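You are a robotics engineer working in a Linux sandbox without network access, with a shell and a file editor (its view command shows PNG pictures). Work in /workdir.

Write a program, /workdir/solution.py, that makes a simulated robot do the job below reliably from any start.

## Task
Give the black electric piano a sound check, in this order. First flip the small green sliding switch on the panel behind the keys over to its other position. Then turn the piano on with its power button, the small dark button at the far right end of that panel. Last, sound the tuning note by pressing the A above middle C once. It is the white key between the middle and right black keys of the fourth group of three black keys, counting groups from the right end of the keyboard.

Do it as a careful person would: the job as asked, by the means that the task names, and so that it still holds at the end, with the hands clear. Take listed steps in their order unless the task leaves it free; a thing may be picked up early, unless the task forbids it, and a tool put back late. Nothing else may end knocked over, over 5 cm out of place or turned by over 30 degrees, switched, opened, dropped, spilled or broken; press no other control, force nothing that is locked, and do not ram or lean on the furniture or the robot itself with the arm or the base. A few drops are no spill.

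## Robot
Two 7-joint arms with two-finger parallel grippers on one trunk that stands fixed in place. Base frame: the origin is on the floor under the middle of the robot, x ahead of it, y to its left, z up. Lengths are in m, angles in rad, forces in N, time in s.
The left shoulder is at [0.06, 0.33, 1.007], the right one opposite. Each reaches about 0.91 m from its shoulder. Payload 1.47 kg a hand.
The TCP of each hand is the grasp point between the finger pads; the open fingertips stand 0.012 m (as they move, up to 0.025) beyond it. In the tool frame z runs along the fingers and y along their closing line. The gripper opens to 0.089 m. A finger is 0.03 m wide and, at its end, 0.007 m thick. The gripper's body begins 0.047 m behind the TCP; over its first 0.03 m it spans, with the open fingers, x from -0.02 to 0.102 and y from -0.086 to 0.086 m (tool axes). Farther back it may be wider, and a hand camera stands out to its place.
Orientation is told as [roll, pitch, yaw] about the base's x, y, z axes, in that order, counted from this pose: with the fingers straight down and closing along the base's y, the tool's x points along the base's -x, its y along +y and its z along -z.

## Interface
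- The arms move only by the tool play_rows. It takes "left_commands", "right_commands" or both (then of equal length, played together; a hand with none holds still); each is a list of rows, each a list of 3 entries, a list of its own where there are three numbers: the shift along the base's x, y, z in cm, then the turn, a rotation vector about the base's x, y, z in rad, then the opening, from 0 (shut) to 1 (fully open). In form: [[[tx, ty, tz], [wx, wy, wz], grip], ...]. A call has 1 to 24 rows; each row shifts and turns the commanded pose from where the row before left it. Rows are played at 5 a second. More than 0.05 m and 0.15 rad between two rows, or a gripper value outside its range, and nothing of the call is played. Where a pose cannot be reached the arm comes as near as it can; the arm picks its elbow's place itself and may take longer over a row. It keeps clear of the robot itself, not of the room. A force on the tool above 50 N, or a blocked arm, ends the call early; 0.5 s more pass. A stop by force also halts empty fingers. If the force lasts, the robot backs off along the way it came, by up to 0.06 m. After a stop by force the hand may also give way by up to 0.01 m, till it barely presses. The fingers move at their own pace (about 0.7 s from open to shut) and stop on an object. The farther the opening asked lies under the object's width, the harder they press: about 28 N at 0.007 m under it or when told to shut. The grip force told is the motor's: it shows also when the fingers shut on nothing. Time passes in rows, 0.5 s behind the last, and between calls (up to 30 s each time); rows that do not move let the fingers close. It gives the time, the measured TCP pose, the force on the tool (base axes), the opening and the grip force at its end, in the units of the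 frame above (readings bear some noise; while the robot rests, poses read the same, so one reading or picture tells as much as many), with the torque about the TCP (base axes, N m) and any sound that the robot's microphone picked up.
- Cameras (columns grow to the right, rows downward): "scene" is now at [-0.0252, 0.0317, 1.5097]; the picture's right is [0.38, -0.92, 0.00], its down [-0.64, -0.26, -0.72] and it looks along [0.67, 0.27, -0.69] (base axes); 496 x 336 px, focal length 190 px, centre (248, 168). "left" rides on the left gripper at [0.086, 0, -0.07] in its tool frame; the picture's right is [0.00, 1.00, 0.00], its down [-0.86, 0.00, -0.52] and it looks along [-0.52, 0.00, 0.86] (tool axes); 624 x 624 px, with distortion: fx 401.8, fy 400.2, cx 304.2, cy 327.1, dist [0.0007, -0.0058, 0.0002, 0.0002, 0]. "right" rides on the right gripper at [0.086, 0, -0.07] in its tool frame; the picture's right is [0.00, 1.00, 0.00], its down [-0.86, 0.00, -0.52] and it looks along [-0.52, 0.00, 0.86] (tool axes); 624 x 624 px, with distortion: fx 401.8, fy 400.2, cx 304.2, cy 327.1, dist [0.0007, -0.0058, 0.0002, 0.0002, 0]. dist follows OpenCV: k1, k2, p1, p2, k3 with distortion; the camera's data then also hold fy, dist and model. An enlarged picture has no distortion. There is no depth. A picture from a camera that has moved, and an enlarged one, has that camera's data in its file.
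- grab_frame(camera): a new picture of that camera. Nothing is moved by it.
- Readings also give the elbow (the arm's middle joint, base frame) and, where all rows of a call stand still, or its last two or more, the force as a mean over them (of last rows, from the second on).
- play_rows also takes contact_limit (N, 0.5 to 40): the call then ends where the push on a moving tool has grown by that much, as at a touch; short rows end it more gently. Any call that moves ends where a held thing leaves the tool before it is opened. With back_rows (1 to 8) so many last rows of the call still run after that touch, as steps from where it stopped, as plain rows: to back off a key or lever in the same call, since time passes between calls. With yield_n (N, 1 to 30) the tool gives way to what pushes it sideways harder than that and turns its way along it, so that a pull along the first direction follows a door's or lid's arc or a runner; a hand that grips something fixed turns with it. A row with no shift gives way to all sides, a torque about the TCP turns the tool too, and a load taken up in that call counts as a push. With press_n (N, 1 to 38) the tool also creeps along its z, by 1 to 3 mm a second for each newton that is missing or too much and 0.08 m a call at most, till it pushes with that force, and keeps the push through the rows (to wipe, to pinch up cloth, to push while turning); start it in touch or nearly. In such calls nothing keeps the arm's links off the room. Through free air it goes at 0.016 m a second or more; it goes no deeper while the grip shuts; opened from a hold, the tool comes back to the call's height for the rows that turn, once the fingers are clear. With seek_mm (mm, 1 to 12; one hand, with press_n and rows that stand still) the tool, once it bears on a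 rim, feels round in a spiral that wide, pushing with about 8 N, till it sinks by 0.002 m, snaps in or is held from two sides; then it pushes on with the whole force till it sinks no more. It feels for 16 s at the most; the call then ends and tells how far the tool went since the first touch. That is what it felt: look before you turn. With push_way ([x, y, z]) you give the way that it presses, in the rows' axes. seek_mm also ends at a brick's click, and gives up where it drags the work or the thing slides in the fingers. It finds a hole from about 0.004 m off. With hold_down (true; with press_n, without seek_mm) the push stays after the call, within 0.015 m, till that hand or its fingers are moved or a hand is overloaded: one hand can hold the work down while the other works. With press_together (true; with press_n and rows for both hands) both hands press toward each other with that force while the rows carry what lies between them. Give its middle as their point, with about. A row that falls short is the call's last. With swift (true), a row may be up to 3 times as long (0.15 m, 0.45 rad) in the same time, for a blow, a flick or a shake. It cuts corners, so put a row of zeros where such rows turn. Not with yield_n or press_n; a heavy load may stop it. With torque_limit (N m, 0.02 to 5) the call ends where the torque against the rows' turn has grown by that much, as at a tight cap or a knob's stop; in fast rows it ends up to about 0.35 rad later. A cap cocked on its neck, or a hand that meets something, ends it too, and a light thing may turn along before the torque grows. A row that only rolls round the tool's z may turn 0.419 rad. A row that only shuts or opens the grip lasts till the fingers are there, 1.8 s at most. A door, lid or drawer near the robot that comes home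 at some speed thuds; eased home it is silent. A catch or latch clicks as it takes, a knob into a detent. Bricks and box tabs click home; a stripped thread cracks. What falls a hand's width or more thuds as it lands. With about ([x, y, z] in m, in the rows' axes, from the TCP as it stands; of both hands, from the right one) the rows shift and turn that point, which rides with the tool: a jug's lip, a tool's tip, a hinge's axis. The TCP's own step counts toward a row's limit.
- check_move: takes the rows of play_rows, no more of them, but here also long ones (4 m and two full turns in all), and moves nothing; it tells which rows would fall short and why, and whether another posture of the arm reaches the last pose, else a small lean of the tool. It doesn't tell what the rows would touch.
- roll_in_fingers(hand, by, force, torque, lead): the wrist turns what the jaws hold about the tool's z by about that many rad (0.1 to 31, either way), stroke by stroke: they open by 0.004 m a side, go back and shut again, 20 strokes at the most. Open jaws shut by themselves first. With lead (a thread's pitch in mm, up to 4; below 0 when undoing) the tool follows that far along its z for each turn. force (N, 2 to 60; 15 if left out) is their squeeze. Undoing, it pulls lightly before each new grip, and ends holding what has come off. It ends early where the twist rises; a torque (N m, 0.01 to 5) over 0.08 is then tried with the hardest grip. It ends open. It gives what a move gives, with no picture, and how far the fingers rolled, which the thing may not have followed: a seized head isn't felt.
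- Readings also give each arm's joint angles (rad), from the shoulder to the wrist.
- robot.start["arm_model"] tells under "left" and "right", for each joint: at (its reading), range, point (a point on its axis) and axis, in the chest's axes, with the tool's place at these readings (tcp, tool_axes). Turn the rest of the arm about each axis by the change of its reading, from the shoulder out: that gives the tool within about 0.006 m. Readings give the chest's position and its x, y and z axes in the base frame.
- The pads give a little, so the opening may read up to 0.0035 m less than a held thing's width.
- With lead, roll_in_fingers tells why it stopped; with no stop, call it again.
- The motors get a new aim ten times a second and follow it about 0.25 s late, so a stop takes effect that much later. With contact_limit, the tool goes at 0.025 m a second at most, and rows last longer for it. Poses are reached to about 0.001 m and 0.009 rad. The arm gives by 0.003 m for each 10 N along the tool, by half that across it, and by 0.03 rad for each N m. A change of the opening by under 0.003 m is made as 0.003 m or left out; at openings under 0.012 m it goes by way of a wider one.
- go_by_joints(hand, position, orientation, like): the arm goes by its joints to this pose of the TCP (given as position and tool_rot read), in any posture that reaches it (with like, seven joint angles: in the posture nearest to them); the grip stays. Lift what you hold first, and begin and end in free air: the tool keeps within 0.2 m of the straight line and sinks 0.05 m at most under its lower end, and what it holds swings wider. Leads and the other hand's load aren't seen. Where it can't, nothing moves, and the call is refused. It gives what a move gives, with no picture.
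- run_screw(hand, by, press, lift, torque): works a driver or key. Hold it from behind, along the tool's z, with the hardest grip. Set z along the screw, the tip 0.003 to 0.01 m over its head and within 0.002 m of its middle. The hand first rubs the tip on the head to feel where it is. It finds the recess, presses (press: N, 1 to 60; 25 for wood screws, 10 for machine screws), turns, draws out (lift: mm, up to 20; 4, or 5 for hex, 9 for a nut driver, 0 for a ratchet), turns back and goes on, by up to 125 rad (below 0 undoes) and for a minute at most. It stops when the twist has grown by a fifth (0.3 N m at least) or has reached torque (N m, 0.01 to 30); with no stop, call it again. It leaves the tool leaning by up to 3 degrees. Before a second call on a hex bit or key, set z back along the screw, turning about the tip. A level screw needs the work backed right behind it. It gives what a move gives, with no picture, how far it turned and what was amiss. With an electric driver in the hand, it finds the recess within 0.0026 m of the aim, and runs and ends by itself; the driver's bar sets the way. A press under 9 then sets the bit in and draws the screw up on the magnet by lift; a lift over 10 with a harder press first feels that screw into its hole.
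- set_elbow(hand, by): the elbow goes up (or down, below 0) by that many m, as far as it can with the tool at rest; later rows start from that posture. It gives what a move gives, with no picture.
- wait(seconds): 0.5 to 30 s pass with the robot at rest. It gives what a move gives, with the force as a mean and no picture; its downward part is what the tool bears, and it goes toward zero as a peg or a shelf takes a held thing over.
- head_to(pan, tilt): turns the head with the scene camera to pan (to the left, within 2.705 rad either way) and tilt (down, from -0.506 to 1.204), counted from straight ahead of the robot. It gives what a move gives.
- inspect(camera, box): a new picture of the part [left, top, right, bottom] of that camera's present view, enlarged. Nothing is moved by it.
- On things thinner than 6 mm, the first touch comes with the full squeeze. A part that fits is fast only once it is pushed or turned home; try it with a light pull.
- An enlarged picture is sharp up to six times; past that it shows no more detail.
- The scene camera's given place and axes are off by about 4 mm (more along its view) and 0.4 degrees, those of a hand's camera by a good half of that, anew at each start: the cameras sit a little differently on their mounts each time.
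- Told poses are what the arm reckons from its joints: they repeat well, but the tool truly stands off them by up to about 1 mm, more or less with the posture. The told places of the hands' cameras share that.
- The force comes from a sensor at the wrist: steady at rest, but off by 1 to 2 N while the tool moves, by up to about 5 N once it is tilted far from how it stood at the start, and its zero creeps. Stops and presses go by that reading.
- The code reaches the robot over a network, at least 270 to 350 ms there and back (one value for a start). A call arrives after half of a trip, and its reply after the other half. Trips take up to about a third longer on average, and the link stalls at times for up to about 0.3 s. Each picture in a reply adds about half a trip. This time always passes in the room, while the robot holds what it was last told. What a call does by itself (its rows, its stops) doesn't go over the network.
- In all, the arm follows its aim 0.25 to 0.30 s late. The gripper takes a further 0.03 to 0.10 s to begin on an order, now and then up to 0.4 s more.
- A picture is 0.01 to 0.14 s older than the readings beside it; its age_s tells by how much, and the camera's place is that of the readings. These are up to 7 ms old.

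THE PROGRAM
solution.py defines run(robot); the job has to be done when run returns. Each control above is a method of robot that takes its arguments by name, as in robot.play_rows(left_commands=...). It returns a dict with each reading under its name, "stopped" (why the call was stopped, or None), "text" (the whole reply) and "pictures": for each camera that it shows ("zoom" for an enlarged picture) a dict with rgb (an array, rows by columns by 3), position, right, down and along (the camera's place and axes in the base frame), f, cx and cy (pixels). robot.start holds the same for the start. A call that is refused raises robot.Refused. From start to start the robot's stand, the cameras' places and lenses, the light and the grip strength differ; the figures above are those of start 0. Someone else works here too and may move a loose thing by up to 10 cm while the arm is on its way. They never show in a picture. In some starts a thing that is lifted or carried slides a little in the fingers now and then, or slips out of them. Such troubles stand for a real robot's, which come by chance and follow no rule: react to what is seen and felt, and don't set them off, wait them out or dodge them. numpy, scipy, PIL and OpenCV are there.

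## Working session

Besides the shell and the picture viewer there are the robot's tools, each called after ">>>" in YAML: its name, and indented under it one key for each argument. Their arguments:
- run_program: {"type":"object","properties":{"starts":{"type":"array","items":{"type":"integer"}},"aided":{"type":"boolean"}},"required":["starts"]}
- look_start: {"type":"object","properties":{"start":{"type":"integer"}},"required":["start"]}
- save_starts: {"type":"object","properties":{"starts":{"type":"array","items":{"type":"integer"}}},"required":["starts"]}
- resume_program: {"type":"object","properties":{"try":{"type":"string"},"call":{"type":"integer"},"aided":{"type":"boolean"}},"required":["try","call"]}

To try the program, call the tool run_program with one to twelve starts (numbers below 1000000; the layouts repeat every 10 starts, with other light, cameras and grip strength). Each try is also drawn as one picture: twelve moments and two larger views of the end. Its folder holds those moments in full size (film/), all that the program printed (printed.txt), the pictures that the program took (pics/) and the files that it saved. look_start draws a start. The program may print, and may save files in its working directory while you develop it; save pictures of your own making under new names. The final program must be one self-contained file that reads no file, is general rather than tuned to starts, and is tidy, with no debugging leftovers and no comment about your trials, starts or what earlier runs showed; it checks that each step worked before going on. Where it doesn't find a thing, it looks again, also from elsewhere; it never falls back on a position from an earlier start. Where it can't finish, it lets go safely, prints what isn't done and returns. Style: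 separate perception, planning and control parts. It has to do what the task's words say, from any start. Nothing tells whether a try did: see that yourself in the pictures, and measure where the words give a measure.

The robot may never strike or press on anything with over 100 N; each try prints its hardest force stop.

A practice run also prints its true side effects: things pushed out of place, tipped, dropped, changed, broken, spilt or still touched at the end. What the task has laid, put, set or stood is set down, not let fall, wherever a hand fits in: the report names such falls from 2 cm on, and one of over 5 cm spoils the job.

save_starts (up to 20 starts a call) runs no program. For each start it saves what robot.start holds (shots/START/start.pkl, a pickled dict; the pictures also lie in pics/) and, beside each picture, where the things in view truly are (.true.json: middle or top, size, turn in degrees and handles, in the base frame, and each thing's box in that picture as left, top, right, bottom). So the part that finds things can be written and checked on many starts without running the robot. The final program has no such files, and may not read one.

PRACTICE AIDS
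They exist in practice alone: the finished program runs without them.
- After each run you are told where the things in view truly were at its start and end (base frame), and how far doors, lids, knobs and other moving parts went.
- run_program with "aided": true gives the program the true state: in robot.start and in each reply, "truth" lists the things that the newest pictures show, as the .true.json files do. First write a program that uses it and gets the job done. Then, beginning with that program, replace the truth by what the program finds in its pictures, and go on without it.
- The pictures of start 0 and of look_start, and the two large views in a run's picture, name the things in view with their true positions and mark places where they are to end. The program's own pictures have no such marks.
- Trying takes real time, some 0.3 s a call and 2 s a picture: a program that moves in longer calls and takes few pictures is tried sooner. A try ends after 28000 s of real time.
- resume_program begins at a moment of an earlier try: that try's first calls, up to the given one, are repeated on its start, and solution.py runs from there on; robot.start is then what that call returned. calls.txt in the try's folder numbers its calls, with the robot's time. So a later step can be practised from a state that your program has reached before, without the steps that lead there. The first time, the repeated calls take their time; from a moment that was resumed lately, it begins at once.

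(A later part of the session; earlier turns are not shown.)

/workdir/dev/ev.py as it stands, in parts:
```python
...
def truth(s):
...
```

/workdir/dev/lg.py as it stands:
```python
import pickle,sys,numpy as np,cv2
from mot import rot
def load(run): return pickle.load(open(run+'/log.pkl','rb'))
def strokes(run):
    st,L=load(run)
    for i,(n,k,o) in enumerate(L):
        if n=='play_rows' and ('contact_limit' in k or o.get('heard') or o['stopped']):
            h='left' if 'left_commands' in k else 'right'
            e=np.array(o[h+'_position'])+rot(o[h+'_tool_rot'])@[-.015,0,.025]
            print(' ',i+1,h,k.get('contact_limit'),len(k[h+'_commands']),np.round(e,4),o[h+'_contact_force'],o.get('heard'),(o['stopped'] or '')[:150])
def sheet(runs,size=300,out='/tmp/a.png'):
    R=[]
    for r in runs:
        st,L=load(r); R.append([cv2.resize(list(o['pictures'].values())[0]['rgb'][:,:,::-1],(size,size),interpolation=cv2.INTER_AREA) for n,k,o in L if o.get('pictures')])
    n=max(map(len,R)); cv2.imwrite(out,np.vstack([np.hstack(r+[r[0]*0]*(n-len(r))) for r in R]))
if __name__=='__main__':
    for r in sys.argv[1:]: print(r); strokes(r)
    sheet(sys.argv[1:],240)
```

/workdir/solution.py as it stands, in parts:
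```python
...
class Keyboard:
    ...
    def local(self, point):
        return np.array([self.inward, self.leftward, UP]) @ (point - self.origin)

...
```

>>> run_program:
  starts: [7310,48211,902,31573,664,120985,5046,88127,2398,407719]

```text
start 7310: the program ran to its end; ended at 84 s after 47 calls; force stops 0; side effects: none; picture: runs/016_start7310/film.png
truly, at the start (base frame, m): piano mode switch middle [0.721, 0.091, 0.867], slid to 0.0 (shut 0.0, open 0.012); piano power button middle [0.711, -0.058, 0.864], slid to -0.0 (shut 0.0, open 0.002); piano a four key middle [0.601, 0.468, 0.82], turned to -0.0 degrees (shut 0.0, open 2.0); piano a five key middle [0.595, 0.303, 0.82], turned to -0.0 degrees (shut 0.0, open 2.0); piano g five key middle [0.596, 0.327, 0.82], turned to -0.0 degrees (shut 0.0, open 2.0); piano d six key middle [0.592, 0.233, 0.82], turned to -0.0 degrees (shut 0.0, open 2.0); piano b five key middle [0.602, 0.278, 0.82], turned to -0.0 degrees (shut 0.0, open 2.0); piano c six key middle [0.601, 0.258, 0.82], turned to -0.0 degrees (shut 0.0, open 2.0); piano f five key middle [0.605, 0.352, 0.82], turned to -0.0 degrees (shut 0.0, open 2.0); piano e five key middle [0.605, 0.372, 0.82], turned to -0.0 degrees (shut 0.0, open 2.0); piano d five key middle [0.598, 0.397, 0.82], turned to -0.0 degrees (shut 0.0, open 2.0); piano e six key middle [0.599, 0.207, 0.82], turned to -0.0 degrees (shut 0.0, open 2.0); piano f six key middle [0.598, 0.187, 0.82], turned to -0.0 degrees (shut 0.0, open 2.0); piano a sharp five key middle [0.634, 0.29, 0.827], turned to -0.0 degrees (shut 0.0, open 2.0); piano g sharp five key middle [0.635, 0.313, 0.827], turned to -0.0 degrees (shut 0.0, open 2.0); piano a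 seven key middle [0.582, -0.025, 0.82], turned to -0.0 degrees (shut 0.0, open 2.0)
truly, at the end (base frame, m): piano a four key middle [0.601, 0.468, 0.82], turned to -0.0 degrees (shut 0.0, open 2.0); piano g five key middle [0.596, 0.327, 0.82], turned to -0.0 degrees (shut 0.0, open 2.0); piano a five key middle [0.595, 0.303, 0.82], turned to -0.0 degrees (shut 0.0, open 2.0); piano d five key middle [0.598, 0.397, 0.82], turned to -0.0 degrees (shut 0.0, open 2.0); piano f five key middle [0.605, 0.352, 0.82], turned to -0.0 degrees (shut 0.0, open 2.0); piano e five key middle [0.605, 0.372, 0.82], turned to -0.0 degrees (shut 0.0, open 2.0); piano b five key middle [0.602, 0.278, 0.82], turned to -0.0 degrees (shut 0.0, open 2.0); piano c five key middle [0.607, 0.422, 0.82], turned to -0.0 degrees (shut 0.0, open 2.0); piano c six key middle [0.601, 0.258, 0.82], turned to -0.0 degrees (shut 0.0, open 2.0); piano d six key middle [0.592, 0.233, 0.82], turned to -0.0 degrees (shut 0.0, open 2.0); piano b four key middle [0.608, 0.442, 0.82], turned to -0.0 degrees (shut 0.0, open 2.0); piano f sharp five key middle [0.635, 0.337, 0.827], turned to -0.0 degrees (shut 0.0, open 2.0); piano g sharp five key middle [0.635, 0.313, 0.827], turned to -0.0 degrees (shut 0.0, open 2.0); piano d sharp five key middle [0.637, 0.384, 0.827], turned to -0.0 degrees (shut 0.0, open 2.0); piano a sharp five key middle [0.634, 0.29, 0.827], turned to -0.0 degrees (shut 0.0, open 2.0); piano c sharp five key middle [0.638, 0.407, 0.827], turned to -0.0 degrees (shut 0.0, open 2.0)
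truly, parts that move: piano mode switch slides from 0 (shut) to 12 (open) mm: 0 at the start, 0 to 12 on the way, 12 at the end; piano power button slides from 0 (shut) to 2 (open) mm: -0 at the start, -0 to 0.8 on the way, -0 at the end; piano a four key turns from 0 (shut) to 2 (open) degrees: -0 at the start, -0 to 1.7 on the way, -0 at the end; piano a five key turns from 0 (shut) to 2 (open) degrees: -0 at the start, -0 to -0 on the way, -0 at the end; piano g five key turns from 0 (shut) to 2 (open) degrees: -0 at the start, -0 to -0 on the way, -0 at the end; piano d six key turns from 0 (shut) to 2 (open) degrees: -0 at the start, -0 to -0 on the way, -0 at the end; piano b five key turns from 0 (shut) to 2 (open) degrees: -0 at the start, -0 to -0 on the way, -0 at the end; piano c six key turns from 0 (shut) to 2 (open) degrees: -0 at the start, -0 to -0 on the way, -0 at the end
The sound check is done.

start 48211: the program ran to its end; ended at 84 s after 47 calls; force stops 0; side effects: none; picture: runs/016_start48211/film.png
truly, at the start (base frame, m): piano mode switch middle [0.792, 0.085, 0.867], slid to 0.0 (shut 0.0, open 0.012); piano power button middle [0.783, -0.065, 0.864], slid to -0.0 (shut 0.0, open 0.002); piano a four key middle [0.67, 0.46, 0.82], turned to -0.0 degrees (shut 0.0, open 2.0); piano a seven key middle [0.653, -0.033, 0.82], turned to -0.0 degrees (shut 0.0, open 2.0); piano b seven key middle [0.66, -0.058, 0.82], turned to -0.0 degrees (shut 0.0, open 2.0); piano c eight key middle [0.665, -0.08, 0.82], turned to -0.0 degrees (shut 0.0, open 2.0); piano g seven key middle [0.654, -0.009, 0.82], turned to -0.0 degrees (shut 0.0, open 2.0); piano f seven key middle [0.663, 0.016, 0.82], turned to -0.0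 degrees (shut 0.0, open 2.0); piano a five key middle [0.665, 0.296, 0.82], turned to -0.0 degrees (shut 0.0, open 2.0); piano g five key middle [0.665, 0.32, 0.82], turned to -0.0 degrees (shut 0.0, open 2.0); piano a sharp seven key middle [0.692, -0.046, 0.827], turned to -0.0 degrees (shut 0.0, open 2.0); piano e seven key middle [0.664, 0.036, 0.82], turned to -0.0 degrees (shut 0.0, open 2.0); piano d six key middle [0.662, 0.226, 0.82], turned to -0.0 degrees (shut 0.0, open 2.0); piano g sharp seven key middle [0.693, -0.022, 0.827], turned to -0.0 degrees (shut 0.0, open 2.0); piano b five key middle [0.672, 0.271, 0.82], turned to -0.0 degrees (shut 0.0, open 2.0); piano d seven key middle [0.656, 0.061, 0.82], turned to -0.0 degrees (shut 0.0, open 2.0)
truly, at the end (base frame, m): piano a four key middle [0.67, 0.46, 0.82], turned to -0.0 degrees (shut 0.0, open 2.0)
truly, parts that move: piano mode switch slides from 0 (shut) to 12 (open) mm: 0 at the start, 0 to 12 on the way, 12 at the end; piano power button slides from 0 (shut) to 2 (open) mm: -0 at the start, -0 to 1.9 on the way, -0 at the end; piano a four key turns from 0 (shut) to 2 (open) degrees: -0 at the start, -0 to 2 on the way, -0 at the end; piano a seven key turns from 0 (shut) to 2 (open) degrees: -0 at the start, -0 to -0 on the way, -0 at the end; piano b seven key turns from 0 (shut) to 2 (open) degrees: -0 at the start, -0 to -0 on the way, -0 at the end; piano c eight key turns from 0 (shut) to 2 (open) degrees: -0 at the start, -0 to -0 on the way, -0 at the end; piano g seven key turns from 0 (shut) to 2 (open) degrees: -0 at the start, -0 to -0 on the way, -0 at the end; piano f seven key turns from 0 (shut) to 2 (open) degrees: -0 at the start, -0 to -0 on the way, -0 at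 the end
The sound check is done.

start 902: the program ran to its end; ended at 94 s after 49 calls; force stops 0; side effects: none; picture: runs/016_start902/film.png
truly, at the start (base frame, m): piano mode switch middle [0.679, 0.147, 0.867], slid to 0.0 (shut 0.0, open 0.012); piano power button middle [0.674, -0.003, 0.864], slid to -0.0 (shut 0.0, open 0.002); piano a four key middle [0.548, 0.519, 0.82], turned to -0.0 degrees (shut 0.0, open 2.0); piano a seven key middle [0.544, 0.026, 0.82], turned to -0.0 degrees (shut 0.0, open 2.0); piano b seven key middle [0.552, 0.0, 0.82], turned to -0.0 degrees (shut 0.0, open 2.0); piano c eight key middle [0.557, -0.021, 0.82], turned to -0.0 degrees (shut 0.0, open 2.0); piano g seven key middle [0.544, 0.049, 0.82], turned to -0.0 degrees (shut 0.0, open 2.0); piano f seven key middle [0.552, 0.074, 0.82], turned to -0.0 degrees (shut 0.0, open 2.0); piano a sharp seven key middle [0.583, 0.014, 0.827], turned to -0.0 degrees (shut 0.0, open 2.0); piano g sharp seven key middle [0.583, 0.037, 0.827], turned to -0.0 degrees (shut 0.0, open 2.0); piano e seven key middle [0.552, 0.094, 0.82], turned to -0.0 degrees (shut 0.0, open 2.0); piano f sharp seven key middle [0.584, 0.061, 0.827], turned to -0.0 degrees (shut 0.0, open 2.0); piano d seven key middle [0.545, 0.12, 0.82], turned to -0.0 degrees (shut 0.0, open 2.0)
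truly, at the end (base frame, m): piano a four key middle [0.548, 0.519, 0.82], turned to -0.0 degrees (shut 0.0, open 2.0); piano a five key middle [0.546, 0.355, 0.82], turned to -0.0 degrees (shut 0.0, open 2.0); piano g five key middle [0.547, 0.378, 0.82], turned to -0.0 degrees (shut 0.0, open 2.0); piano b five key middle [0.554, 0.329, 0.82], turned to -0.0 degrees (shut 0.0, open 2.0); piano d six key middle [0.546, 0.284, 0.82], turned to -0.0 degrees (shut 0.0, open 2.0); piano c six key middle [0.554, 0.309, 0.82], turned to -0.0 degrees (shut 0.0, open 2.0); piano f five key middle [0.555, 0.403, 0.82], turned to -0.0 degrees (shut 0.0, open 2.0); piano e five key middle [0.555, 0.423, 0.82], turned to -0.0 degrees (shut 0.0, open 2.0); piano a sharp five key middle [0.586, 0.343, 0.827], turned to -0.0 degrees (shut 0.0, open 2.0); piano d five key middle [0.547, 0.449, 0.82], turned to -0.0 degrees (shut 0.0, open 2.0); piano g sharp five key middle [0.586, 0.366, 0.827], turned to -0.0 degrees (shut 0.0, open 2.0); piano e six key middle [0.554, 0.259, 0.82], turned to -0.0 degrees (shut 0.0, open 2.0); piano f sharp five key middle [0.586, 0.39, 0.827], turned to -0.0 degrees (shut 0.0, open 2.0); piano c sharp six key middle [0.585, 0.296, 0.827], turned to -0.0 degrees (shut 0.0, open 2.0); piano f six key middle [0.554, 0.239, 0.82], turned to -0.0 degrees (shut 0.0, open 2.0); piano d sharp six key middle [0.585, 0.272, 0.827], turned to -0.0 degrees (shut 0.0, open 2.0)
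truly, parts that move: piano mode switch slides from 0 (shut) to 12 (open) mm: 0 at the start, 0 to 12 on the way, 12 at the end; piano power button slides from 0 (shut) to 2 (open) mm: -0 at the start, -0 to 1.6 on the way, -0 at the end; piano a four key turns from 0 (shut) to 2 (open) degrees: -0 at the start, -0 to 1.7 on the way, -0 at the end; piano a seven key turns from 0 (shut) to 2 (open) degrees: -0 at the start, -0 to -0 on the way, -0 at the end; piano b seven key turns from 0 (shut) to 2 (open) degrees: -0 at the start, -0 to -0 on the way, -0 at the end; piano c eight key turns from 0 (shut) to 2 (open) degrees: -0 at the start, -0 to -0 on the way, -0 at the end; piano g seven key turns from 0 (shut) to 2 (open) degrees: -0 at the start, -0 to -0 on the way, -0 at the end; piano f seven key turns from 0 (shut) to 2 (open) degrees: -0 at the start, -0 to -0 on the way, -0 at the end
The sound check is done.

start 31573: the program ran to its end; ended at 82 s after 45 calls; force stops 0; side effects: none; picture: runs/016_start31573/film.png
truly, at the start (base frame, m): piano mode switch middle [0.718, 0.091, 0.867], slid to 0.0 (shut 0.0, open 0.012); piano power button middle [0.706, -0.059, 0.864], slid to -0.0 (shut 0.0, open 0.002); piano a four key middle [0.604, 0.469, 0.82], turned to -0.0 degrees (shut 0.0, open 2.0)
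truly, at the end (base frame, m): piano a four key middle [0.604, 0.469, 0.82], turned to -0.0 degrees (shut 0.0, open 2.0); piano g five key middle [0.596, 0.328, 0.82], turned to -0.0 degrees (shut 0.0, open 2.0); piano a five key middle [0.595, 0.305, 0.82], turned to -0.0 degrees (shut 0.0, open 2.0); piano d five key middle [0.6, 0.398, 0.82], turned to -0.0 degrees (shut 0.0, open 2.0); piano f five key middle [0.606, 0.353, 0.82], turned to -0.0 degrees (shut 0.0, open 2.0); piano e five key middle [0.607, 0.373, 0.82], turned to -0.0 degrees (shut 0.0, open 2.0); piano b five key middle [0.602, 0.279, 0.82], turned to -0.0 degrees (shut 0.0, open 2.0); piano c six key middle [0.6, 0.259, 0.82], turned to -0.0 degrees (shut 0.0, open 2.0); piano c five key middle [0.609, 0.423, 0.82], turned to -0.0 degrees (shut 0.0, open 2.0); piano d six key middle [0.591, 0.234, 0.82], turned to -0.0 degrees (shut 0.0, open 2.0); piano f sharp five key middle [0.636, 0.338, 0.827], turned to -0.0 degrees (shut 0.0, open 2.0); piano g sharp five key middle [0.635, 0.314, 0.827], turned to -0.0 degrees (shut 0.0, open 2.0); piano b four key middle [0.611, 0.443, 0.82], turned to -0.0 degrees (shut 0.0, open 2.0); piano a sharp five key middle [0.634, 0.291, 0.827], turned to -0.0 degrees (shut 0.0, open 2.0); piano d sharp five key middle [0.639, 0.384, 0.827], turned to -0.0 degrees (shut 0.0, open 2.0); piano c sharp five key middle [0.64, 0.408, 0.827], turned to -0.0 degrees (shut 0.0, open 2.0)
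truly, parts that move: piano mode switch slides from 0 (shut) to 12 (open) mm: 0 at the start, 0 to 12 on the way, 12 at the end; piano power button slides from 0 (shut) to 2 (open) mm: -0 at the start, -0 to 0.9 on the way, -0 at the end; piano a four key turns from 0 (shut) to 2 (open) degrees: -0 at the start, -0 to 2 on the way, -0 at the end; piano g five key turns from 0 (shut) to 2 (open) degrees: -0 at the start, -0 to -0 on the way, -0 at the end; piano a five key turns from 0 (shut) to 2 (open) degrees: -0 at the start, -0 to -0 on the way, -0 at the end; piano d five key turns from 0 (shut) to 2 (open) degrees: -0 at the start, -0 to -0 on the way, -0 at the end; piano f five key turns from 0 (shut) to 2 (open) degrees: -0 at the start, -0 to -0 on the way, -0 at the end; piano e five key turns from 0 (shut) to 2 (open) degrees: -0 at the start, -0 to -0 on the way, -0 at the end
The sound check is done.

start 664: the program ran to its end; ended at 82 s after 45 calls; force stops 0; side effects: none; picture: runs/016_start664/film.png
truly, at the start (base frame, m): piano mode switch middle [0.794, 0.027, 0.867], slid to 0.0 (shut 0.0, open 0.012); piano power button middle [0.778, -0.123, 0.864], slid to -0.0 (shut 0.0, open 0.002); piano a four key middle [0.689, 0.407, 0.82], turned to -0.0 degrees (shut 0.0, open 2.0); piano a five key middle [0.676, 0.243, 0.82], turned to -0.0 degrees (shut 0.0, open 2.0); piano d six key middle [0.671, 0.173, 0.82], turned to -0.0 degrees (shut 0.0, open 2.0); piano g five key middle [0.678, 0.267, 0.82], turned to -0.0 degrees (shut 0.0, open 2.0); piano b five key middle [0.682, 0.218, 0.82], turned to -0.0 degrees (shut 0.0, open 2.0); piano c six key middle [0.681, 0.198, 0.82], turned to -0.0 degrees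 (shut 0.0, open 2.0); piano e six key middle [0.677, 0.147, 0.82], turned to -0.0 degrees (shut 0.0, open 2.0); piano f five key middle [0.688, 0.291, 0.82], turned to -0.0 degrees (shut 0.0, open 2.0); piano a seven key middle [0.65, -0.085, 0.82], turned to -0.0 degrees (shut 0.0, open 2.0); piano f six key middle [0.675, 0.127, 0.82], turned to -0.0 degrees (shut 0.0, open 2.0); piano e five key middle [0.69, 0.311, 0.82], turned to -0.0 degrees (shut 0.0, open 2.0); piano g six key middle [0.665, 0.103, 0.82], turned to -0.0 degrees (shut 0.0, open 2.0); piano d five key middle [0.684, 0.337, 0.82], turned to -0.0 degrees (shut 0.0, open 2.0); piano g seven key middle [0.652, -0.061, 0.82], turned to -0.0 degrees (shut 0.0, open 2.0)
truly, at the end (base frame, m): piano a four key middle [0.689, 0.407, 0.82], turned to -0.0 degrees (shut 0.0, open 2.0)
truly, parts that move: piano mode switch slides from 0 (shut) to 12 (open) mm: 0 at the start, 0 to 12 on the way, 12 at the end; piano power button slides from 0 (shut) to 2 (open) mm: -0 at the start, -0 to 1.2 on the way, -0 at the end; piano a four key turns from 0 (shut) to 2 (open) degrees: -0 at the start, -0 to 1.7 on the way, -0 at the end; piano a five key turns from 0 (shut) to 2 (open) degrees: -0 at the start, -0 to -0 on the way, -0 at the end; piano d six key turns from 0 (shut) to 2 (open) degrees: -0 at the start, -0 to -0 on the way, -0 at the end; piano g five key turns from 0 (shut) to 2 (open) degrees: -0 at the start, -0 to -0 on the way, -0 at the end; piano b five key turns from 0 (shut) to 2 (open) degrees: -0 at the start, -0 to -0 on the way, -0 at the end; piano c six key turns from 0 (shut) to 2 (open) degrees: -0 at the start, -0 to -0 on the way, -0 at the end
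The sound check is done.

start 120985: the program ran to its end; ended at 82 s after 45 calls; force stops 0; side effects: none; picture: runs/016_start120985/film.png
truly, at the start (base frame, m): piano mode switch middle [0.726, 0.084, 0.867], slid to 0.0 (shut 0.0, open 0.012); piano power button middle [0.718, -0.066, 0.864], slid to -0.0 (shut 0.0, open 0.002); piano a four key middle [0.601, 0.458, 0.82], turned to -0.0 degrees (shut 0.0, open 2.0); piano a seven key middle [0.588, -0.035, 0.82], turned to -0.0 degrees (shut 0.0, open 2.0); piano b seven key middle [0.596, -0.061, 0.82], turned to -0.0 degrees (shut 0.0, open 2.0); piano c eight key middle [0.6, -0.083, 0.82], turned to -0.0 degrees (shut 0.0, open 2.0); piano g seven key middle [0.589, -0.012, 0.82], turned to -0.0 degrees (shut 0.0, open 2.0); piano d six key middle [0.595, 0.223, 0.82], turned to -0.0 degrees (shut 0.0, open 2.0); piano g six key middle [0.593, 0.153, 0.82], turned to -0.0 degrees (shut 0.0, open 2.0); piano e six key middle [0.602, 0.198, 0.82], turned to -0.0 degrees (shut 0.0, open 2.0); piano c six key middle [0.603, 0.248, 0.82], turned to -0.0 degrees (shut 0.0, open 2.0); piano f six key middle [0.602, 0.178, 0.82], turned to -0.0 degrees (shut 0.0, open 2.0); piano a five key middle [0.596, 0.294, 0.82], turned to -0.0 degrees (shut 0.0, open 2.0); piano a six key middle [0.592, 0.129, 0.82], turned to -0.0 degrees (shut 0.0, open 2.0); piano a sharp seven key middle [0.627, -0.048, 0.827], turned to -0.0 degrees (shut 0.0, open 2.0); piano b five key middle [0.604, 0.268, 0.82], turned to -0.0 degrees (shut 0.0, open 2.0)
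truly, at the end (base frame, m): piano a four key middle [0.601, 0.458, 0.82], turned to -0.0 degrees (shut 0.0, open 2.0); piano g five key middle [0.597, 0.317, 0.82], turned to -0.0 degrees (shut 0.0, open 2.0); piano d five key middle [0.599, 0.388, 0.82], turned to -0.0 degrees (shut 0.0, open 2.0); piano a five key middle [0.596, 0.294, 0.82], turned to -0.0 degrees (shut 0.0, open 2.0); piano f five key middle [0.606, 0.342, 0.82], turned to -0.0 degrees (shut 0.0, open 2.0); piano e five key middle [0.606, 0.362, 0.82], turned to -0.0 degrees (shut 0.0, open 2.0); piano c five key middle [0.608, 0.413, 0.82], turned to -0.0 degrees (shut 0.0, open 2.0); piano b five key middle [0.604, 0.268, 0.82], turned to -0.0 degrees (shut 0.0, open 2.0); piano b four key middle [0.608, 0.433, 0.82], turned to -0.0 degrees (shut 0.0, open 2.0); piano c six key middle [0.603, 0.248, 0.82], turned to -0.0 degrees (shut 0.0, open 2.0); piano f sharp five key middle [0.637, 0.328, 0.827], turned to -0.0 degrees (shut 0.0, open 2.0); piano d six key middle [0.595, 0.223, 0.82], turned to -0.0 degrees (shut 0.0, open 2.0); piano d sharp five key middle [0.638, 0.375, 0.827], turned to -0.0 degrees (shut 0.0, open 2.0); piano g sharp five key middle [0.636, 0.304, 0.827], turned to -0.0 degrees (shut 0.0, open 2.0); piano c sharp five key middle [0.639, 0.398, 0.827], turned to -0.0 degrees (shut 0.0, open 2.0); piano a sharp five key middle [0.636, 0.281, 0.827], turned to -0.0 degrees (shut 0.0, open 2.0)
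truly, parts that move: piano mode switch slides from 0 (shut) to 12 (open) mm: 0 at the start, 0 to 12 on the way, 12 at the end; piano power button slides from 0 (shut) to 2 (open) mm: -0 at the start, -0 to 1.6 on the way, -0 at the end; piano a four key turns from 0 (shut) to 2 (open) degrees: -0 at the start, -0 to 1.6 on the way, -0 at the end; piano a seven key turns from 0 (shut) to 2 (open) degrees: -0 at the start, -0 to -0 on the way, -0 at the end; piano b seven key turns from 0 (shut) to 2 (open) degrees: -0 at the start, -0 to -0 on the way, -0 at the end; piano c eight key turns from 0 (shut) to 2 (open) degrees: -0 at the start, -0 to -0 on the way, -0 at the end; piano g seven key turns from 0 (shut) to 2 (open) degrees: -0 at the start, -0 to -0 on the way, -0 at the end; piano d six key turns from 0 (shut) to 2 (open) degrees: -0 at the start, -0 to -0 on the way, -0 at the end
The sound check is done.

start 5046: the program ran to its end; ended at 68 s after 41 calls; force stops 0; side effects: none; picture: runs/016_start5046/film.png
truly, at the start (base frame, m): piano mode switch middle [0.684, 0.161, 0.867], slid to 0.0 (shut 0.0, open 0.012); piano power button middle [0.691, 0.011, 0.864], slid to -0.0 (shut 0.0, open 0.002); piano a four key middle [0.522, 0.522, 0.82], turned to -0.0 degrees (shut 0.0, open 2.0); piano b seven key middle [0.569, 0.005, 0.82], turned to -0.0 degrees (shut 0.0, open 2.0); piano c eight key middle [0.576, -0.016, 0.82], turned to -0.0 degrees (shut 0.0, open 2.0); piano a seven key middle [0.559, 0.029, 0.82], turned to -0.0 degrees (shut 0.0, open 2.0); piano g seven key middle [0.557, 0.053, 0.82], turned to -0.0 degrees (shut 0.0, open 2.0); piano a sharp seven key middle [0.599, 0.021, 0.827], turned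 to -0.0 degrees (shut 0.0, open 2.0); piano g sharp seven key middle [0.597, 0.044, 0.827], turned to -0.0 degrees (shut 0.0, open 2.0); piano f seven key middle [0.563, 0.079, 0.82], turned to -0.0 degrees (shut 0.0, open 2.0); piano f sharp seven key middle [0.596, 0.067, 0.827], turned to -0.0 degrees (shut 0.0, open 2.0); piano e seven key middle [0.562, 0.099, 0.82], turned to -0.0 degrees (shut 0.0, open 2.0); piano d seven key middle [0.552, 0.123, 0.82], turned to -0.0 degrees (shut 0.0, open 2.0); piano d sharp seven key middle [0.592, 0.114, 0.827], turned to -0.0 degrees (shut 0.0, open 2.0); piano volume dial middle [0.695, 0.092, 0.874], turned to 90.0 degrees (shut 0.0, open 180.0); piano c sharp seven key middle [0.59, 0.138, 0.827], turned to -0.0 degrees (shut 0.0, open 2.0)
truly, at the end (base frame, m): piano a four key middle [0.522, 0.522, 0.82], turned to -0.0 degrees (shut 0.0, open 2.0); piano a five key middle [0.535, 0.358, 0.82], turned to -0.0 degrees (shut 0.0, open 2.0); piano g five key middle [0.533, 0.381, 0.82], turned to -0.0 degrees (shut 0.0, open 2.0); piano b five key middle [0.544, 0.333, 0.82], turned to -0.0 degrees (shut 0.0, open 2.0); piano f five key middle [0.539, 0.407, 0.82], turned to -0.0 degrees (shut 0.0, open 2.0); piano c six key middle [0.546, 0.313, 0.82], turned to -0.0 degrees (shut 0.0, open 2.0); piano d six key middle [0.54, 0.287, 0.82], turned to -0.0 degrees (shut 0.0, open 2.0); piano e five key middle [0.538, 0.427, 0.82], turned to -0.0 degrees (shut 0.0, open 2.0); piano d five key middle [0.528, 0.451, 0.82], turned to -0.0 degrees (shut 0.0, open 2.0); piano g sharp five key middle [0.573, 0.372, 0.827], turned to -0.0 degrees (shut 0.0, open 2.0); piano a sharp five key middle [0.575, 0.349, 0.827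], turned to -0.0 degrees (shut 0.0, open 2.0); piano f sharp five key middle [0.571, 0.396, 0.827], turned to -0.0 degrees (shut 0.0, open 2.0); piano e six key middle [0.55, 0.263, 0.82], turned to -0.0 degrees (shut 0.0, open 2.0); piano c sharp six key middle [0.578, 0.302, 0.827], turned to -0.0 degrees (shut 0.0, open 2.0); piano d sharp five key middle [0.568, 0.442, 0.827], turned to -0.0 degrees (shut 0.0, open 2.0); piano c five key middle [0.534, 0.477, 0.82], turned to -0.0 degrees (shut 0.0, open 2.0)
truly, parts that move: piano mode switch slides from 0 (shut) to 12 (open) mm: 0 at the start, 0 to 12 on the way, 12 at the end; piano power button slides from 0 (shut) to 2 (open) mm: -0 at the start, -0 to 1.7 on the way, -0 at the end; piano a four key turns from 0 (shut) to 2 (open) degrees: -0 at the start, -0 to 1.7 on the way, -0 at the end; piano b seven key turns from 0 (shut) to 2 (open) degrees: -0 at the start, -0 to -0 on the way, -0 at the end; piano c eight key turns from 0 (shut) to 2 (open) degrees: -0 at the start, -0 to -0 on the way, -0 at the end; piano a seven key turns from 0 (shut) to 2 (open) degrees: -0 at the start, -0 to -0 on the way, -0 at the end; piano g seven key turns from 0 (shut) to 2 (open) degrees: -0 at the start, -0 to -0 on the way, -0 at the end; piano a sharp seven key turns from 0 (shut) to 2 (open) degrees: -0 at the start, -0 to -0 on the way, -0 at the end
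The sound check is done.

start 88127: the program ran to its end; ended at 69 s after 42 calls; force stops 0; side effects: none; picture: runs/016_start88127/film.png
truly, at the start (base frame, m): piano mode switch middle [0.774, 0.208, 0.867], slid to 0.0 (shut 0.0, open 0.012); piano power button middle [0.788, 0.059, 0.864], slid to -0.0 (shut 0.0, open 0.002); piano a four key middle [0.597, 0.561, 0.82], turned to -0.0 degrees (shut 0.0, open 2.0); piano a seven key middle [0.655, 0.071, 0.82], turned to -0.0 degrees (shut 0.0, open 2.0); piano g seven key middle [0.653, 0.094, 0.82], turned to -0.0 degrees (shut 0.0, open 2.0); piano b seven key middle [0.666, 0.047, 0.82], turned to -0.0 degrees (shut 0.0, open 2.0); piano c eight key middle [0.674, 0.026, 0.82], turned to -0.0 degrees (shut 0.0, open 2.0); piano f seven key middle [0.658, 0.12, 0.82], turned to -0.0 degrees (shut 0.0, open 2.0); piano e seven key middle [0.655, 0.14, 0.82], turned to -0.0 degrees (shut 0.0, open 2.0); piano d seven key middle [0.644, 0.164, 0.82], turned to -0.0 degrees (shut 0.0, open 2.0); piano a sharp seven key middle [0.696, 0.064, 0.827], turned to -0.0 degrees (shut 0.0, open 2.0); piano a five key middle [0.616, 0.398, 0.82], turned to -0.0 degrees (shut 0.0, open 2.0); piano g sharp seven key middle [0.693, 0.087, 0.827], turned to -0.0 degrees (shut 0.0, open 2.0); piano d six key middle [0.625, 0.328, 0.82], turned to -0.0 degrees (shut 0.0, open 2.0); piano g five key middle [0.613, 0.421, 0.82], turned to -0.0 degrees (shut 0.0, open 2.0); piano f sharp seven key middle [0.69, 0.111, 0.827], turned to -0.0 degrees (shut 0.0, open 2.0)
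truly, at the end (base frame, m): piano a four key middle [0.597, 0.561, 0.82], turned to -0.0 degrees (shut 0.0, open 2.0); piano a five key middle [0.616, 0.398, 0.82], turned to -0.0 degrees (shut 0.0, open 2.0); piano g five key middle [0.613, 0.421, 0.82], turned to -0.0 degrees (shut 0.0, open 2.0); piano d six key middle [0.625, 0.328, 0.82], turned to -0.0 degrees (shut 0.0, open 2.0); piano b five key middle [0.627, 0.373, 0.82], turned to -0.0 degrees (shut 0.0, open 2.0); piano c six key middle [0.63, 0.354, 0.82], turned to -0.0 degrees (shut 0.0, open 2.0); piano f five key middle [0.619, 0.447, 0.82], turned to -0.0 degrees (shut 0.0, open 2.0); piano e six key middle [0.636, 0.303, 0.82], turned to -0.0 degrees (shut 0.0, open 2.0); piano e five key middle [0.616, 0.467, 0.82], turned to -0.0 degrees (shut 0.0, open 2.0); piano d five key middle [0.605, 0.491, 0.82], turned to -0.0 degrees (shut 0.0, open 2.0); piano f six key middle [0.638, 0.284, 0.82], turned to -0.0 degrees (shut 0.0, open 2.0); piano g six key middle [0.633, 0.258, 0.82], turned to -0.0 degrees (shut 0.0, open 2.0); piano a sharp five key middle [0.657, 0.391, 0.827], turned to -0.0 degrees (shut 0.0, open 2.0); piano g sharp five key middle [0.654, 0.414, 0.827], turned to -0.0 degrees (shut 0.0, open 2.0); piano c sharp six key middle [0.663, 0.344, 0.827], turned to -0.0 degrees (shut 0.0, open 2.0); piano f sharp five key middle [0.651, 0.437, 0.827], turned to -0.0 degrees (shut 0.0, open 2.0)
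truly, parts that move: piano mode switch slides from 0 (shut) to 12 (open) mm: 0 at the start, 0 to 12 on the way, 12 at the end; piano power button slides from 0 (shut) to 2 (open) mm: -0 at the start, -0 to 1 on the way, -0 at the end; piano a four key turns from 0 (shut) to 2 (open) degrees: -0 at the start, -0 to 1.6 on the way, -0 at the end; piano a seven key turns from 0 (shut) to 2 (open) degrees: -0 at the start, -0 to -0 on the way, -0 at the end; piano g seven key turns from 0 (shut) to 2 (open) degrees: -0 at the start, -0 to -0 on the way, -0 at the end; piano b seven key turns from 0 (shut) to 2 (open) degrees: -0 at the start, -0 to -0 on the way, -0 at the end; piano c eight key turns from 0 (shut) to 2 (open) degrees: -0 at the start, -0 to -0 on the way, -0 at the end; piano f seven key turns from 0 (shut) to 2 (open) degrees: -0 at the start, -0 to -0 on the way, -0 at the end
The sound check is done.

start 2398: the program ran to its end; ended at 69 s after 43 calls; force stops 0; side effects: none; picture: runs/016_start2398/film.png
truly, at the start (base frame, m): piano power button middle [0.72, 0.094, 0.864], slid to -0.0 (shut 0.0, open 0.002); piano a four key middle [0.55, 0.604, 0.82], turned to -0.0 degrees (shut 0.0, open 2.0); piano g five key middle [0.561, 0.463, 0.82], turned to -0.0 degrees (shut 0.0, open 2.0); piano a five key middle [0.563, 0.44, 0.82], turned to -0.0 degrees (shut 0.0, open 2.0); piano d five key middle [0.556, 0.534, 0.82], turned to -0.0 degrees (shut 0.0, open 2.0); piano f five key middle [0.567, 0.489, 0.82], turned to -0.0 degrees (shut 0.0, open 2.0); piano e five key middle [0.566, 0.509, 0.82], turned to -0.0 degrees (shut 0.0, open 2.0); piano b five key middle [0.573, 0.415, 0.82], turned to -0.0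 degrees (shut 0.0, open 2.0); piano c five key middle [0.562, 0.559, 0.82], turned to -0.0 degrees (shut 0.0, open 2.0); piano c six key middle [0.574, 0.395, 0.82], turned to -0.0 degrees (shut 0.0, open 2.0); piano d six key middle [0.568, 0.37, 0.82], turned to -0.0 degrees (shut 0.0, open 2.0); piano b four key middle [0.56, 0.579, 0.82], turned to -0.0 degrees (shut 0.0, open 2.0); piano f sharp five key middle [0.6, 0.478, 0.827], turned to -0.0 degrees (shut 0.0, open 2.0); piano g sharp five key middle [0.601, 0.455, 0.827], turned to -0.0 degrees (shut 0.0, open 2.0); piano d sharp five key middle [0.596, 0.525, 0.827], turned to -0.0 degrees (shut 0.0, open 2.0); piano a sharp five key middle [0.603, 0.431, 0.827], turned to -0.0 degrees (shut 0.0, open 2.0)
truly, at the end (base frame, m): piano a four key middle [0.55, 0.604, 0.82], turned to -0.0 degrees (shut 0.0, open 2.0); piano d six key middle [0.568, 0.37, 0.82], turned to -0.0 degrees (shut 0.0, open 2.0); piano e six key middle [0.578, 0.345, 0.82], turned to -0.0 degrees (shut 0.0, open 2.0); piano c six key middle [0.574, 0.395, 0.82], turned to -0.0 degrees (shut 0.0, open 2.0); piano g six key middle [0.573, 0.299, 0.82], turned to -0.0 degrees (shut 0.0, open 2.0); piano f six key middle [0.579, 0.325, 0.82], turned to -0.0 degrees (shut 0.0, open 2.0); piano b five key middle [0.573, 0.415, 0.82], turned to -0.0 degrees (shut 0.0, open 2.0); piano a five key middle [0.563, 0.44, 0.82], turned to -0.0 degrees (shut 0.0, open 2.0); piano a six key middle [0.575, 0.276, 0.82], turned to -0.0 degrees (shut 0.0, open 2.0); piano g five key middle [0.561, 0.463, 0.82], turned to -0.0 degrees (shut 0.0, open 2.0); piano d sharp six key middle [0.608, 0.361, 0.827], turned to -0.0 degrees (shut 0.0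, open 2.0); piano c sharp six key middle [0.607, 0.384, 0.827], turned to -0.0 degrees (shut 0.0, open 2.0); piano f sharp six key middle [0.612, 0.314, 0.827], turned to -0.0 degrees (shut 0.0, open 2.0); piano a sharp five key middle [0.603, 0.431, 0.827], turned to -0.0 degrees (shut 0.0, open 2.0); piano b six key middle [0.585, 0.251, 0.82], turned to -0.0 degrees (shut 0.0, open 2.0); piano g sharp six key middle [0.614, 0.291, 0.827], turned to -0.0 degrees (shut 0.0, open 2.0)
truly, parts that move: piano power button slides from 0 (shut) to 2 (open) mm: -0 at the start, -0 to 1.8 on the way, -0 at the end; piano a four key turns from 0 (shut) to 2 (open) degrees: -0 at the start, -0 to 1.9 on the way, -0 at the end; piano g five key turns from 0 (shut) to 2 (open) degrees: -0 at the start, -0 to -0 on the way, -0 at the end; piano a five key turns from 0 (shut) to 2 (open) degrees: -0 at the start, -0 to -0 on the way, -0 at the end; piano d five key turns from 0 (shut) to 2 (open) degrees: -0 at the start, -0 to -0 on the way, -0 at the end; piano f five key turns from 0 (shut) to 2 (open) degrees: -0 at the start, -0 to -0 on the way, -0 at the end; piano e five key turns from 0 (shut) to 2 (open) degrees: -0 at the start, -0 to -0 on the way, -0 at the end; piano b five key turns from 0 (shut) to 2 (open) degrees: -0 at the start, -0 to -0 on the way, -0 at the end
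The sound check is done.

start 407719: the program ran to its end; ended at 80 s after 47 calls; force stops 0; side effects: none; picture: runs/016_start407719/film.png
truly, at the start (base frame, m): piano mode switch middle [0.711, 0.064, 0.867], slid to 0.0 (shut 0.0, open 0.012); piano power button middle [0.696, -0.086, 0.864], slid to -0.0 (shut 0.0, open 0.002); piano a four key middle [0.605, 0.444, 0.82], turned to -0.0 degrees (shut 0.0, open 2.0); piano a seven key middle [0.568, -0.048, 0.82], turned to -0.0 degrees (shut 0.0, open 2.0); piano b seven key middle [0.574, -0.074, 0.82], turned to -0.0 degrees (shut 0.0, open 2.0); piano c eight key middle [0.578, -0.096, 0.82], turned to -0.0 degrees (shut 0.0, open 2.0); piano g seven key middle [0.57, -0.025, 0.82], turned to -0.0 degrees (shut 0.0, open 2.0); piano a sharp seven key middle [0.607, -0.063, 0.827], turned to -0.0 degrees (shut 0.0, open 2.0); piano f seven key middle [0.58, 0.0, 0.82], turned to -0.0 degrees (shut 0.0, open 2.0); piano g sharp seven key middle [0.608, -0.039, 0.827], turned to -0.0 degrees (shut 0.0, open 2.0); piano e seven key middle [0.581, 0.02, 0.82], turned to -0.0 degrees (shut 0.0, open 2.0); piano f sharp seven key middle [0.61, -0.016, 0.827], turned to -0.0 degrees (shut 0.0, open 2.0); piano d seven key middle [0.575, 0.046, 0.82], turned to -0.0 degrees (shut 0.0, open 2.0); piano d sharp seven key middle [0.614, 0.031, 0.827], turned to -0.0 degrees (shut 0.0, open 2.0); piano c seven key middle [0.585, 0.07, 0.82], turned to -0.0 degrees (shut 0.0, open 2.0); piano c sharp seven key middle [0.615, 0.054, 0.827], turned to -0.0 degrees (shut 0.0, open 2.0)
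truly, at the end (base frame, m): piano a four key middle [0.605, 0.444, 0.82], turned to -0.0 degrees (shut 0.0, open 2.0); piano g five key middle [0.594, 0.303, 0.82], turned to -0.0 degrees (shut 0.0, open 2.0); piano d five key middle [0.599, 0.374, 0.82], turned to -0.0 degrees (shut 0.0, open 2.0); piano a five key middle [0.592, 0.28, 0.82], turned to -0.0 degrees (shut 0.0, open 2.0); piano f five key middle [0.604, 0.328, 0.82], turned to -0.0 degrees (shut 0.0, open 2.0); piano e five key middle [0.606, 0.348, 0.82], turned to -0.0 degrees (shut 0.0, open 2.0); piano c five key middle [0.609, 0.398, 0.82], turned to -0.0 degrees (shut 0.0, open 2.0); piano b five key middle [0.599, 0.254, 0.82], turned to -0.0 degrees (shut 0.0, open 2.0); piano b four key middle [0.611, 0.418, 0.82], turned to -0.0 degrees (shut 0.0, open 2.0); piano c six key middle [0.597, 0.234, 0.82], turned to -0.0 degrees (shut 0.0, open 2.0); piano f sharp five key middle [0.635, 0.312, 0.827], turned to -0.0 degrees (shut 0.0, open 2.0); piano d sharp five key middle [0.638, 0.359, 0.827], turned to -0.0 degrees (shut 0.0, open 2.0); piano g sharp five key middle [0.633, 0.289, 0.827], turned to -0.0 degrees (shut 0.0, open 2.0); piano d six key middle [0.587, 0.21, 0.82], turned to -0.0 degrees (shut 0.0, open 2.0); piano c sharp five key middle [0.64, 0.382, 0.827], turned to -0.0 degrees (shut 0.0, open 2.0); piano g four key middle [0.606, 0.467, 0.82], turned to -0.0 degrees (shut 0.0, open 2.0)
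truly, parts that move: piano mode switch slides from 0 (shut) to 12 (open) mm: 0 at the start, 0 to 12 on the way, 12 at the end; piano power button slides from 0 (shut) to 2 (open) mm: -0 at the start, -0 to 0.9 on the way, -0 at the end; piano a four key turns from 0 (shut) to 2 (open) degrees: -0 at the start, -0 to 1.6 on the way, -0 at the end; piano a seven key turns from 0 (shut) to 2 (open) degrees: -0 at the start, -0 to -0 on the way, -0 at the end; piano b seven key turns from 0 (shut) to 2 (open) degrees: -0 at the start, -0 to -0 on the way, -0 at the end; piano c eight key turns from 0 (shut) to 2 (open) degrees: -0 at the start, -0 to -0 on the way, -0 at the end; piano g seven key turns from 0 (shut) to 2 (open) degrees: -0 at the start, -0 to -0 on the way, -0 at the end; piano a sharp seven key turns from 0 (shut) to 2 (open) degrees: -0 at the start, -0 to -0 on the way, -0 at the end
The sound check is done.
```

```bash
cd /workdir/dev; python - <<'EOF'
import glob,json,re,cv2,numpy as np
from ev import truth, mm
cols=[]
for run in sorted(glob.glob('../runs/016_*'),key=lambda r:int(r[-1])):
    s=int(re.search(r'start(\d+)',run).group(1)); tr=truth(s); P=[]
    for f in sorted(glob.glob(run+'/pics/*.json')):
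        if '/000_' in f: continue
        j=json.load(open(f)); e=tr.local(np.array(j['position']))
        k='s' if e[2]>.36 else 'p' if e[1]<.3 else 'k' if e[2]>.17 else 'h'
        P.append((k,cv2.imread(f[:-4]+'png')))
    print(s,''.join(k for k,_ in P))
    pan=[im for k,im in P if k=='p']
    crop=lambda im: cv2.resize(im[180:420,20:300],(140,120),interpolation=cv2.INTER_AREA)
    hov=cv2.resize(P[-1][1][230:470,165:445],(140,120),interpolation=cv2.INTER_AREA)
    col=np.vstack([crop(pan[0]),crop(pan[-1]),hov]); cv2.putText(col,str(s),(3,12),0,.45,(0,255,255),1); cols.append(col)
cv2.imwrite('final_check.png',np.hstack(cols))
EOF
cut -d' ' -f2,4 ../runs/016_start902/calls.txt | head -22 | tr '\n' ';'; echo; cmp ../solution.py ../runs/016_start902/solution.py && echo "solution.py is the file that ran"
```

```text
7310 sppppkhh
48211 sppppkhh
902 sppppkh
31573 sppppkh
664 sppppkh
120985 sppppkh
5046 sppppkh
88127 sppppkh
2398 sppppkhh
407719 sppppkhh
0.2 check_move;3.5 play_rows;6.8 play_rows;7.1 check_move;10.4 play_rows;13.7 play_rows;14.7 play_rows;15.1 check_move;17.4 play_rows;17.7 grab_frame;19.6 check_move;22.4 play_rows;22.8 grab_frame;23.4 check_move;24.9 play_rows;28.9 play_rows;30.0 play_rows;33.6 play_rows;35.1 play_rows;35.5 check_move;37.1 play_rows;37.4 grab_frame;
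solution.py is the file that ran
```

View /workdir/dev/final_check.png

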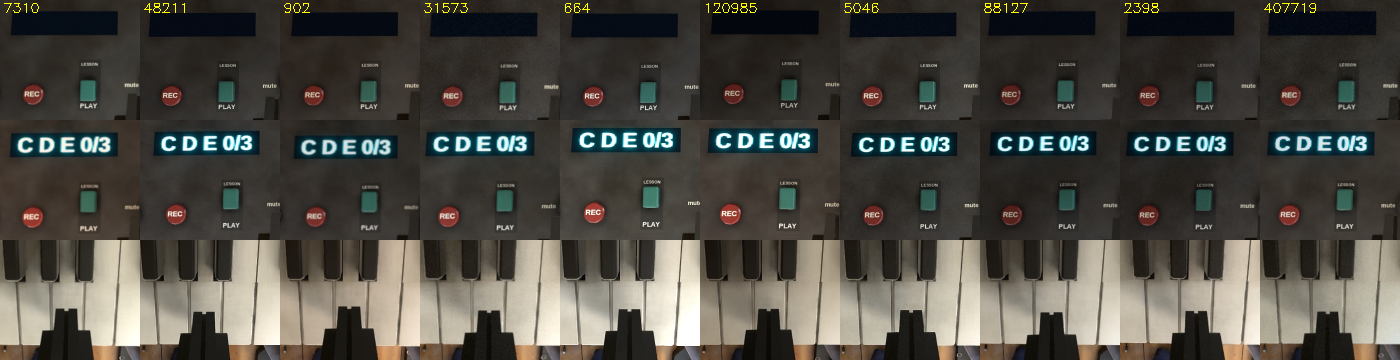

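```bash
cd /workdir; ls runs/016_start902/pics | grep png | tr '\n' ' '; echo; tail -n +22 runs/016_start902/calls.txt | cut -d' ' -f2,4 | tr '\n' ';'; echo; python -c "import ast;ast.parse(open('solution.py').read());print('ok')"
```

```text
000_left.png 000_right.png 000_scene.png 012_left.png 016_left.png 028_left.png 034_right.png 049_right.png 056_left.png 059_left.png 
37.4 grab_frame;39.1 play_rows;42.2 play_rows;42.6 check_move;46.2 play_rows;46.6 grab_frame;48.3 play_rows;52.0 play_rows;52.3 check_move;56.8 play_rows;61.7 play_rows;64.0 play_rows;65.6 play_rows;69.2 play_rows;69.5 check_move;73.2 play_rows;73.5 grab_frame;75.3 play_rows;78.9 play_rows;79.3 check_move;81.8 play_rows;82.1 grab_frame;82.8 check_move;84.3 play_rows;84.6 grab_frame;89.2 play_rows;90.7 play_rows;93.4 play_rows;
ok
```

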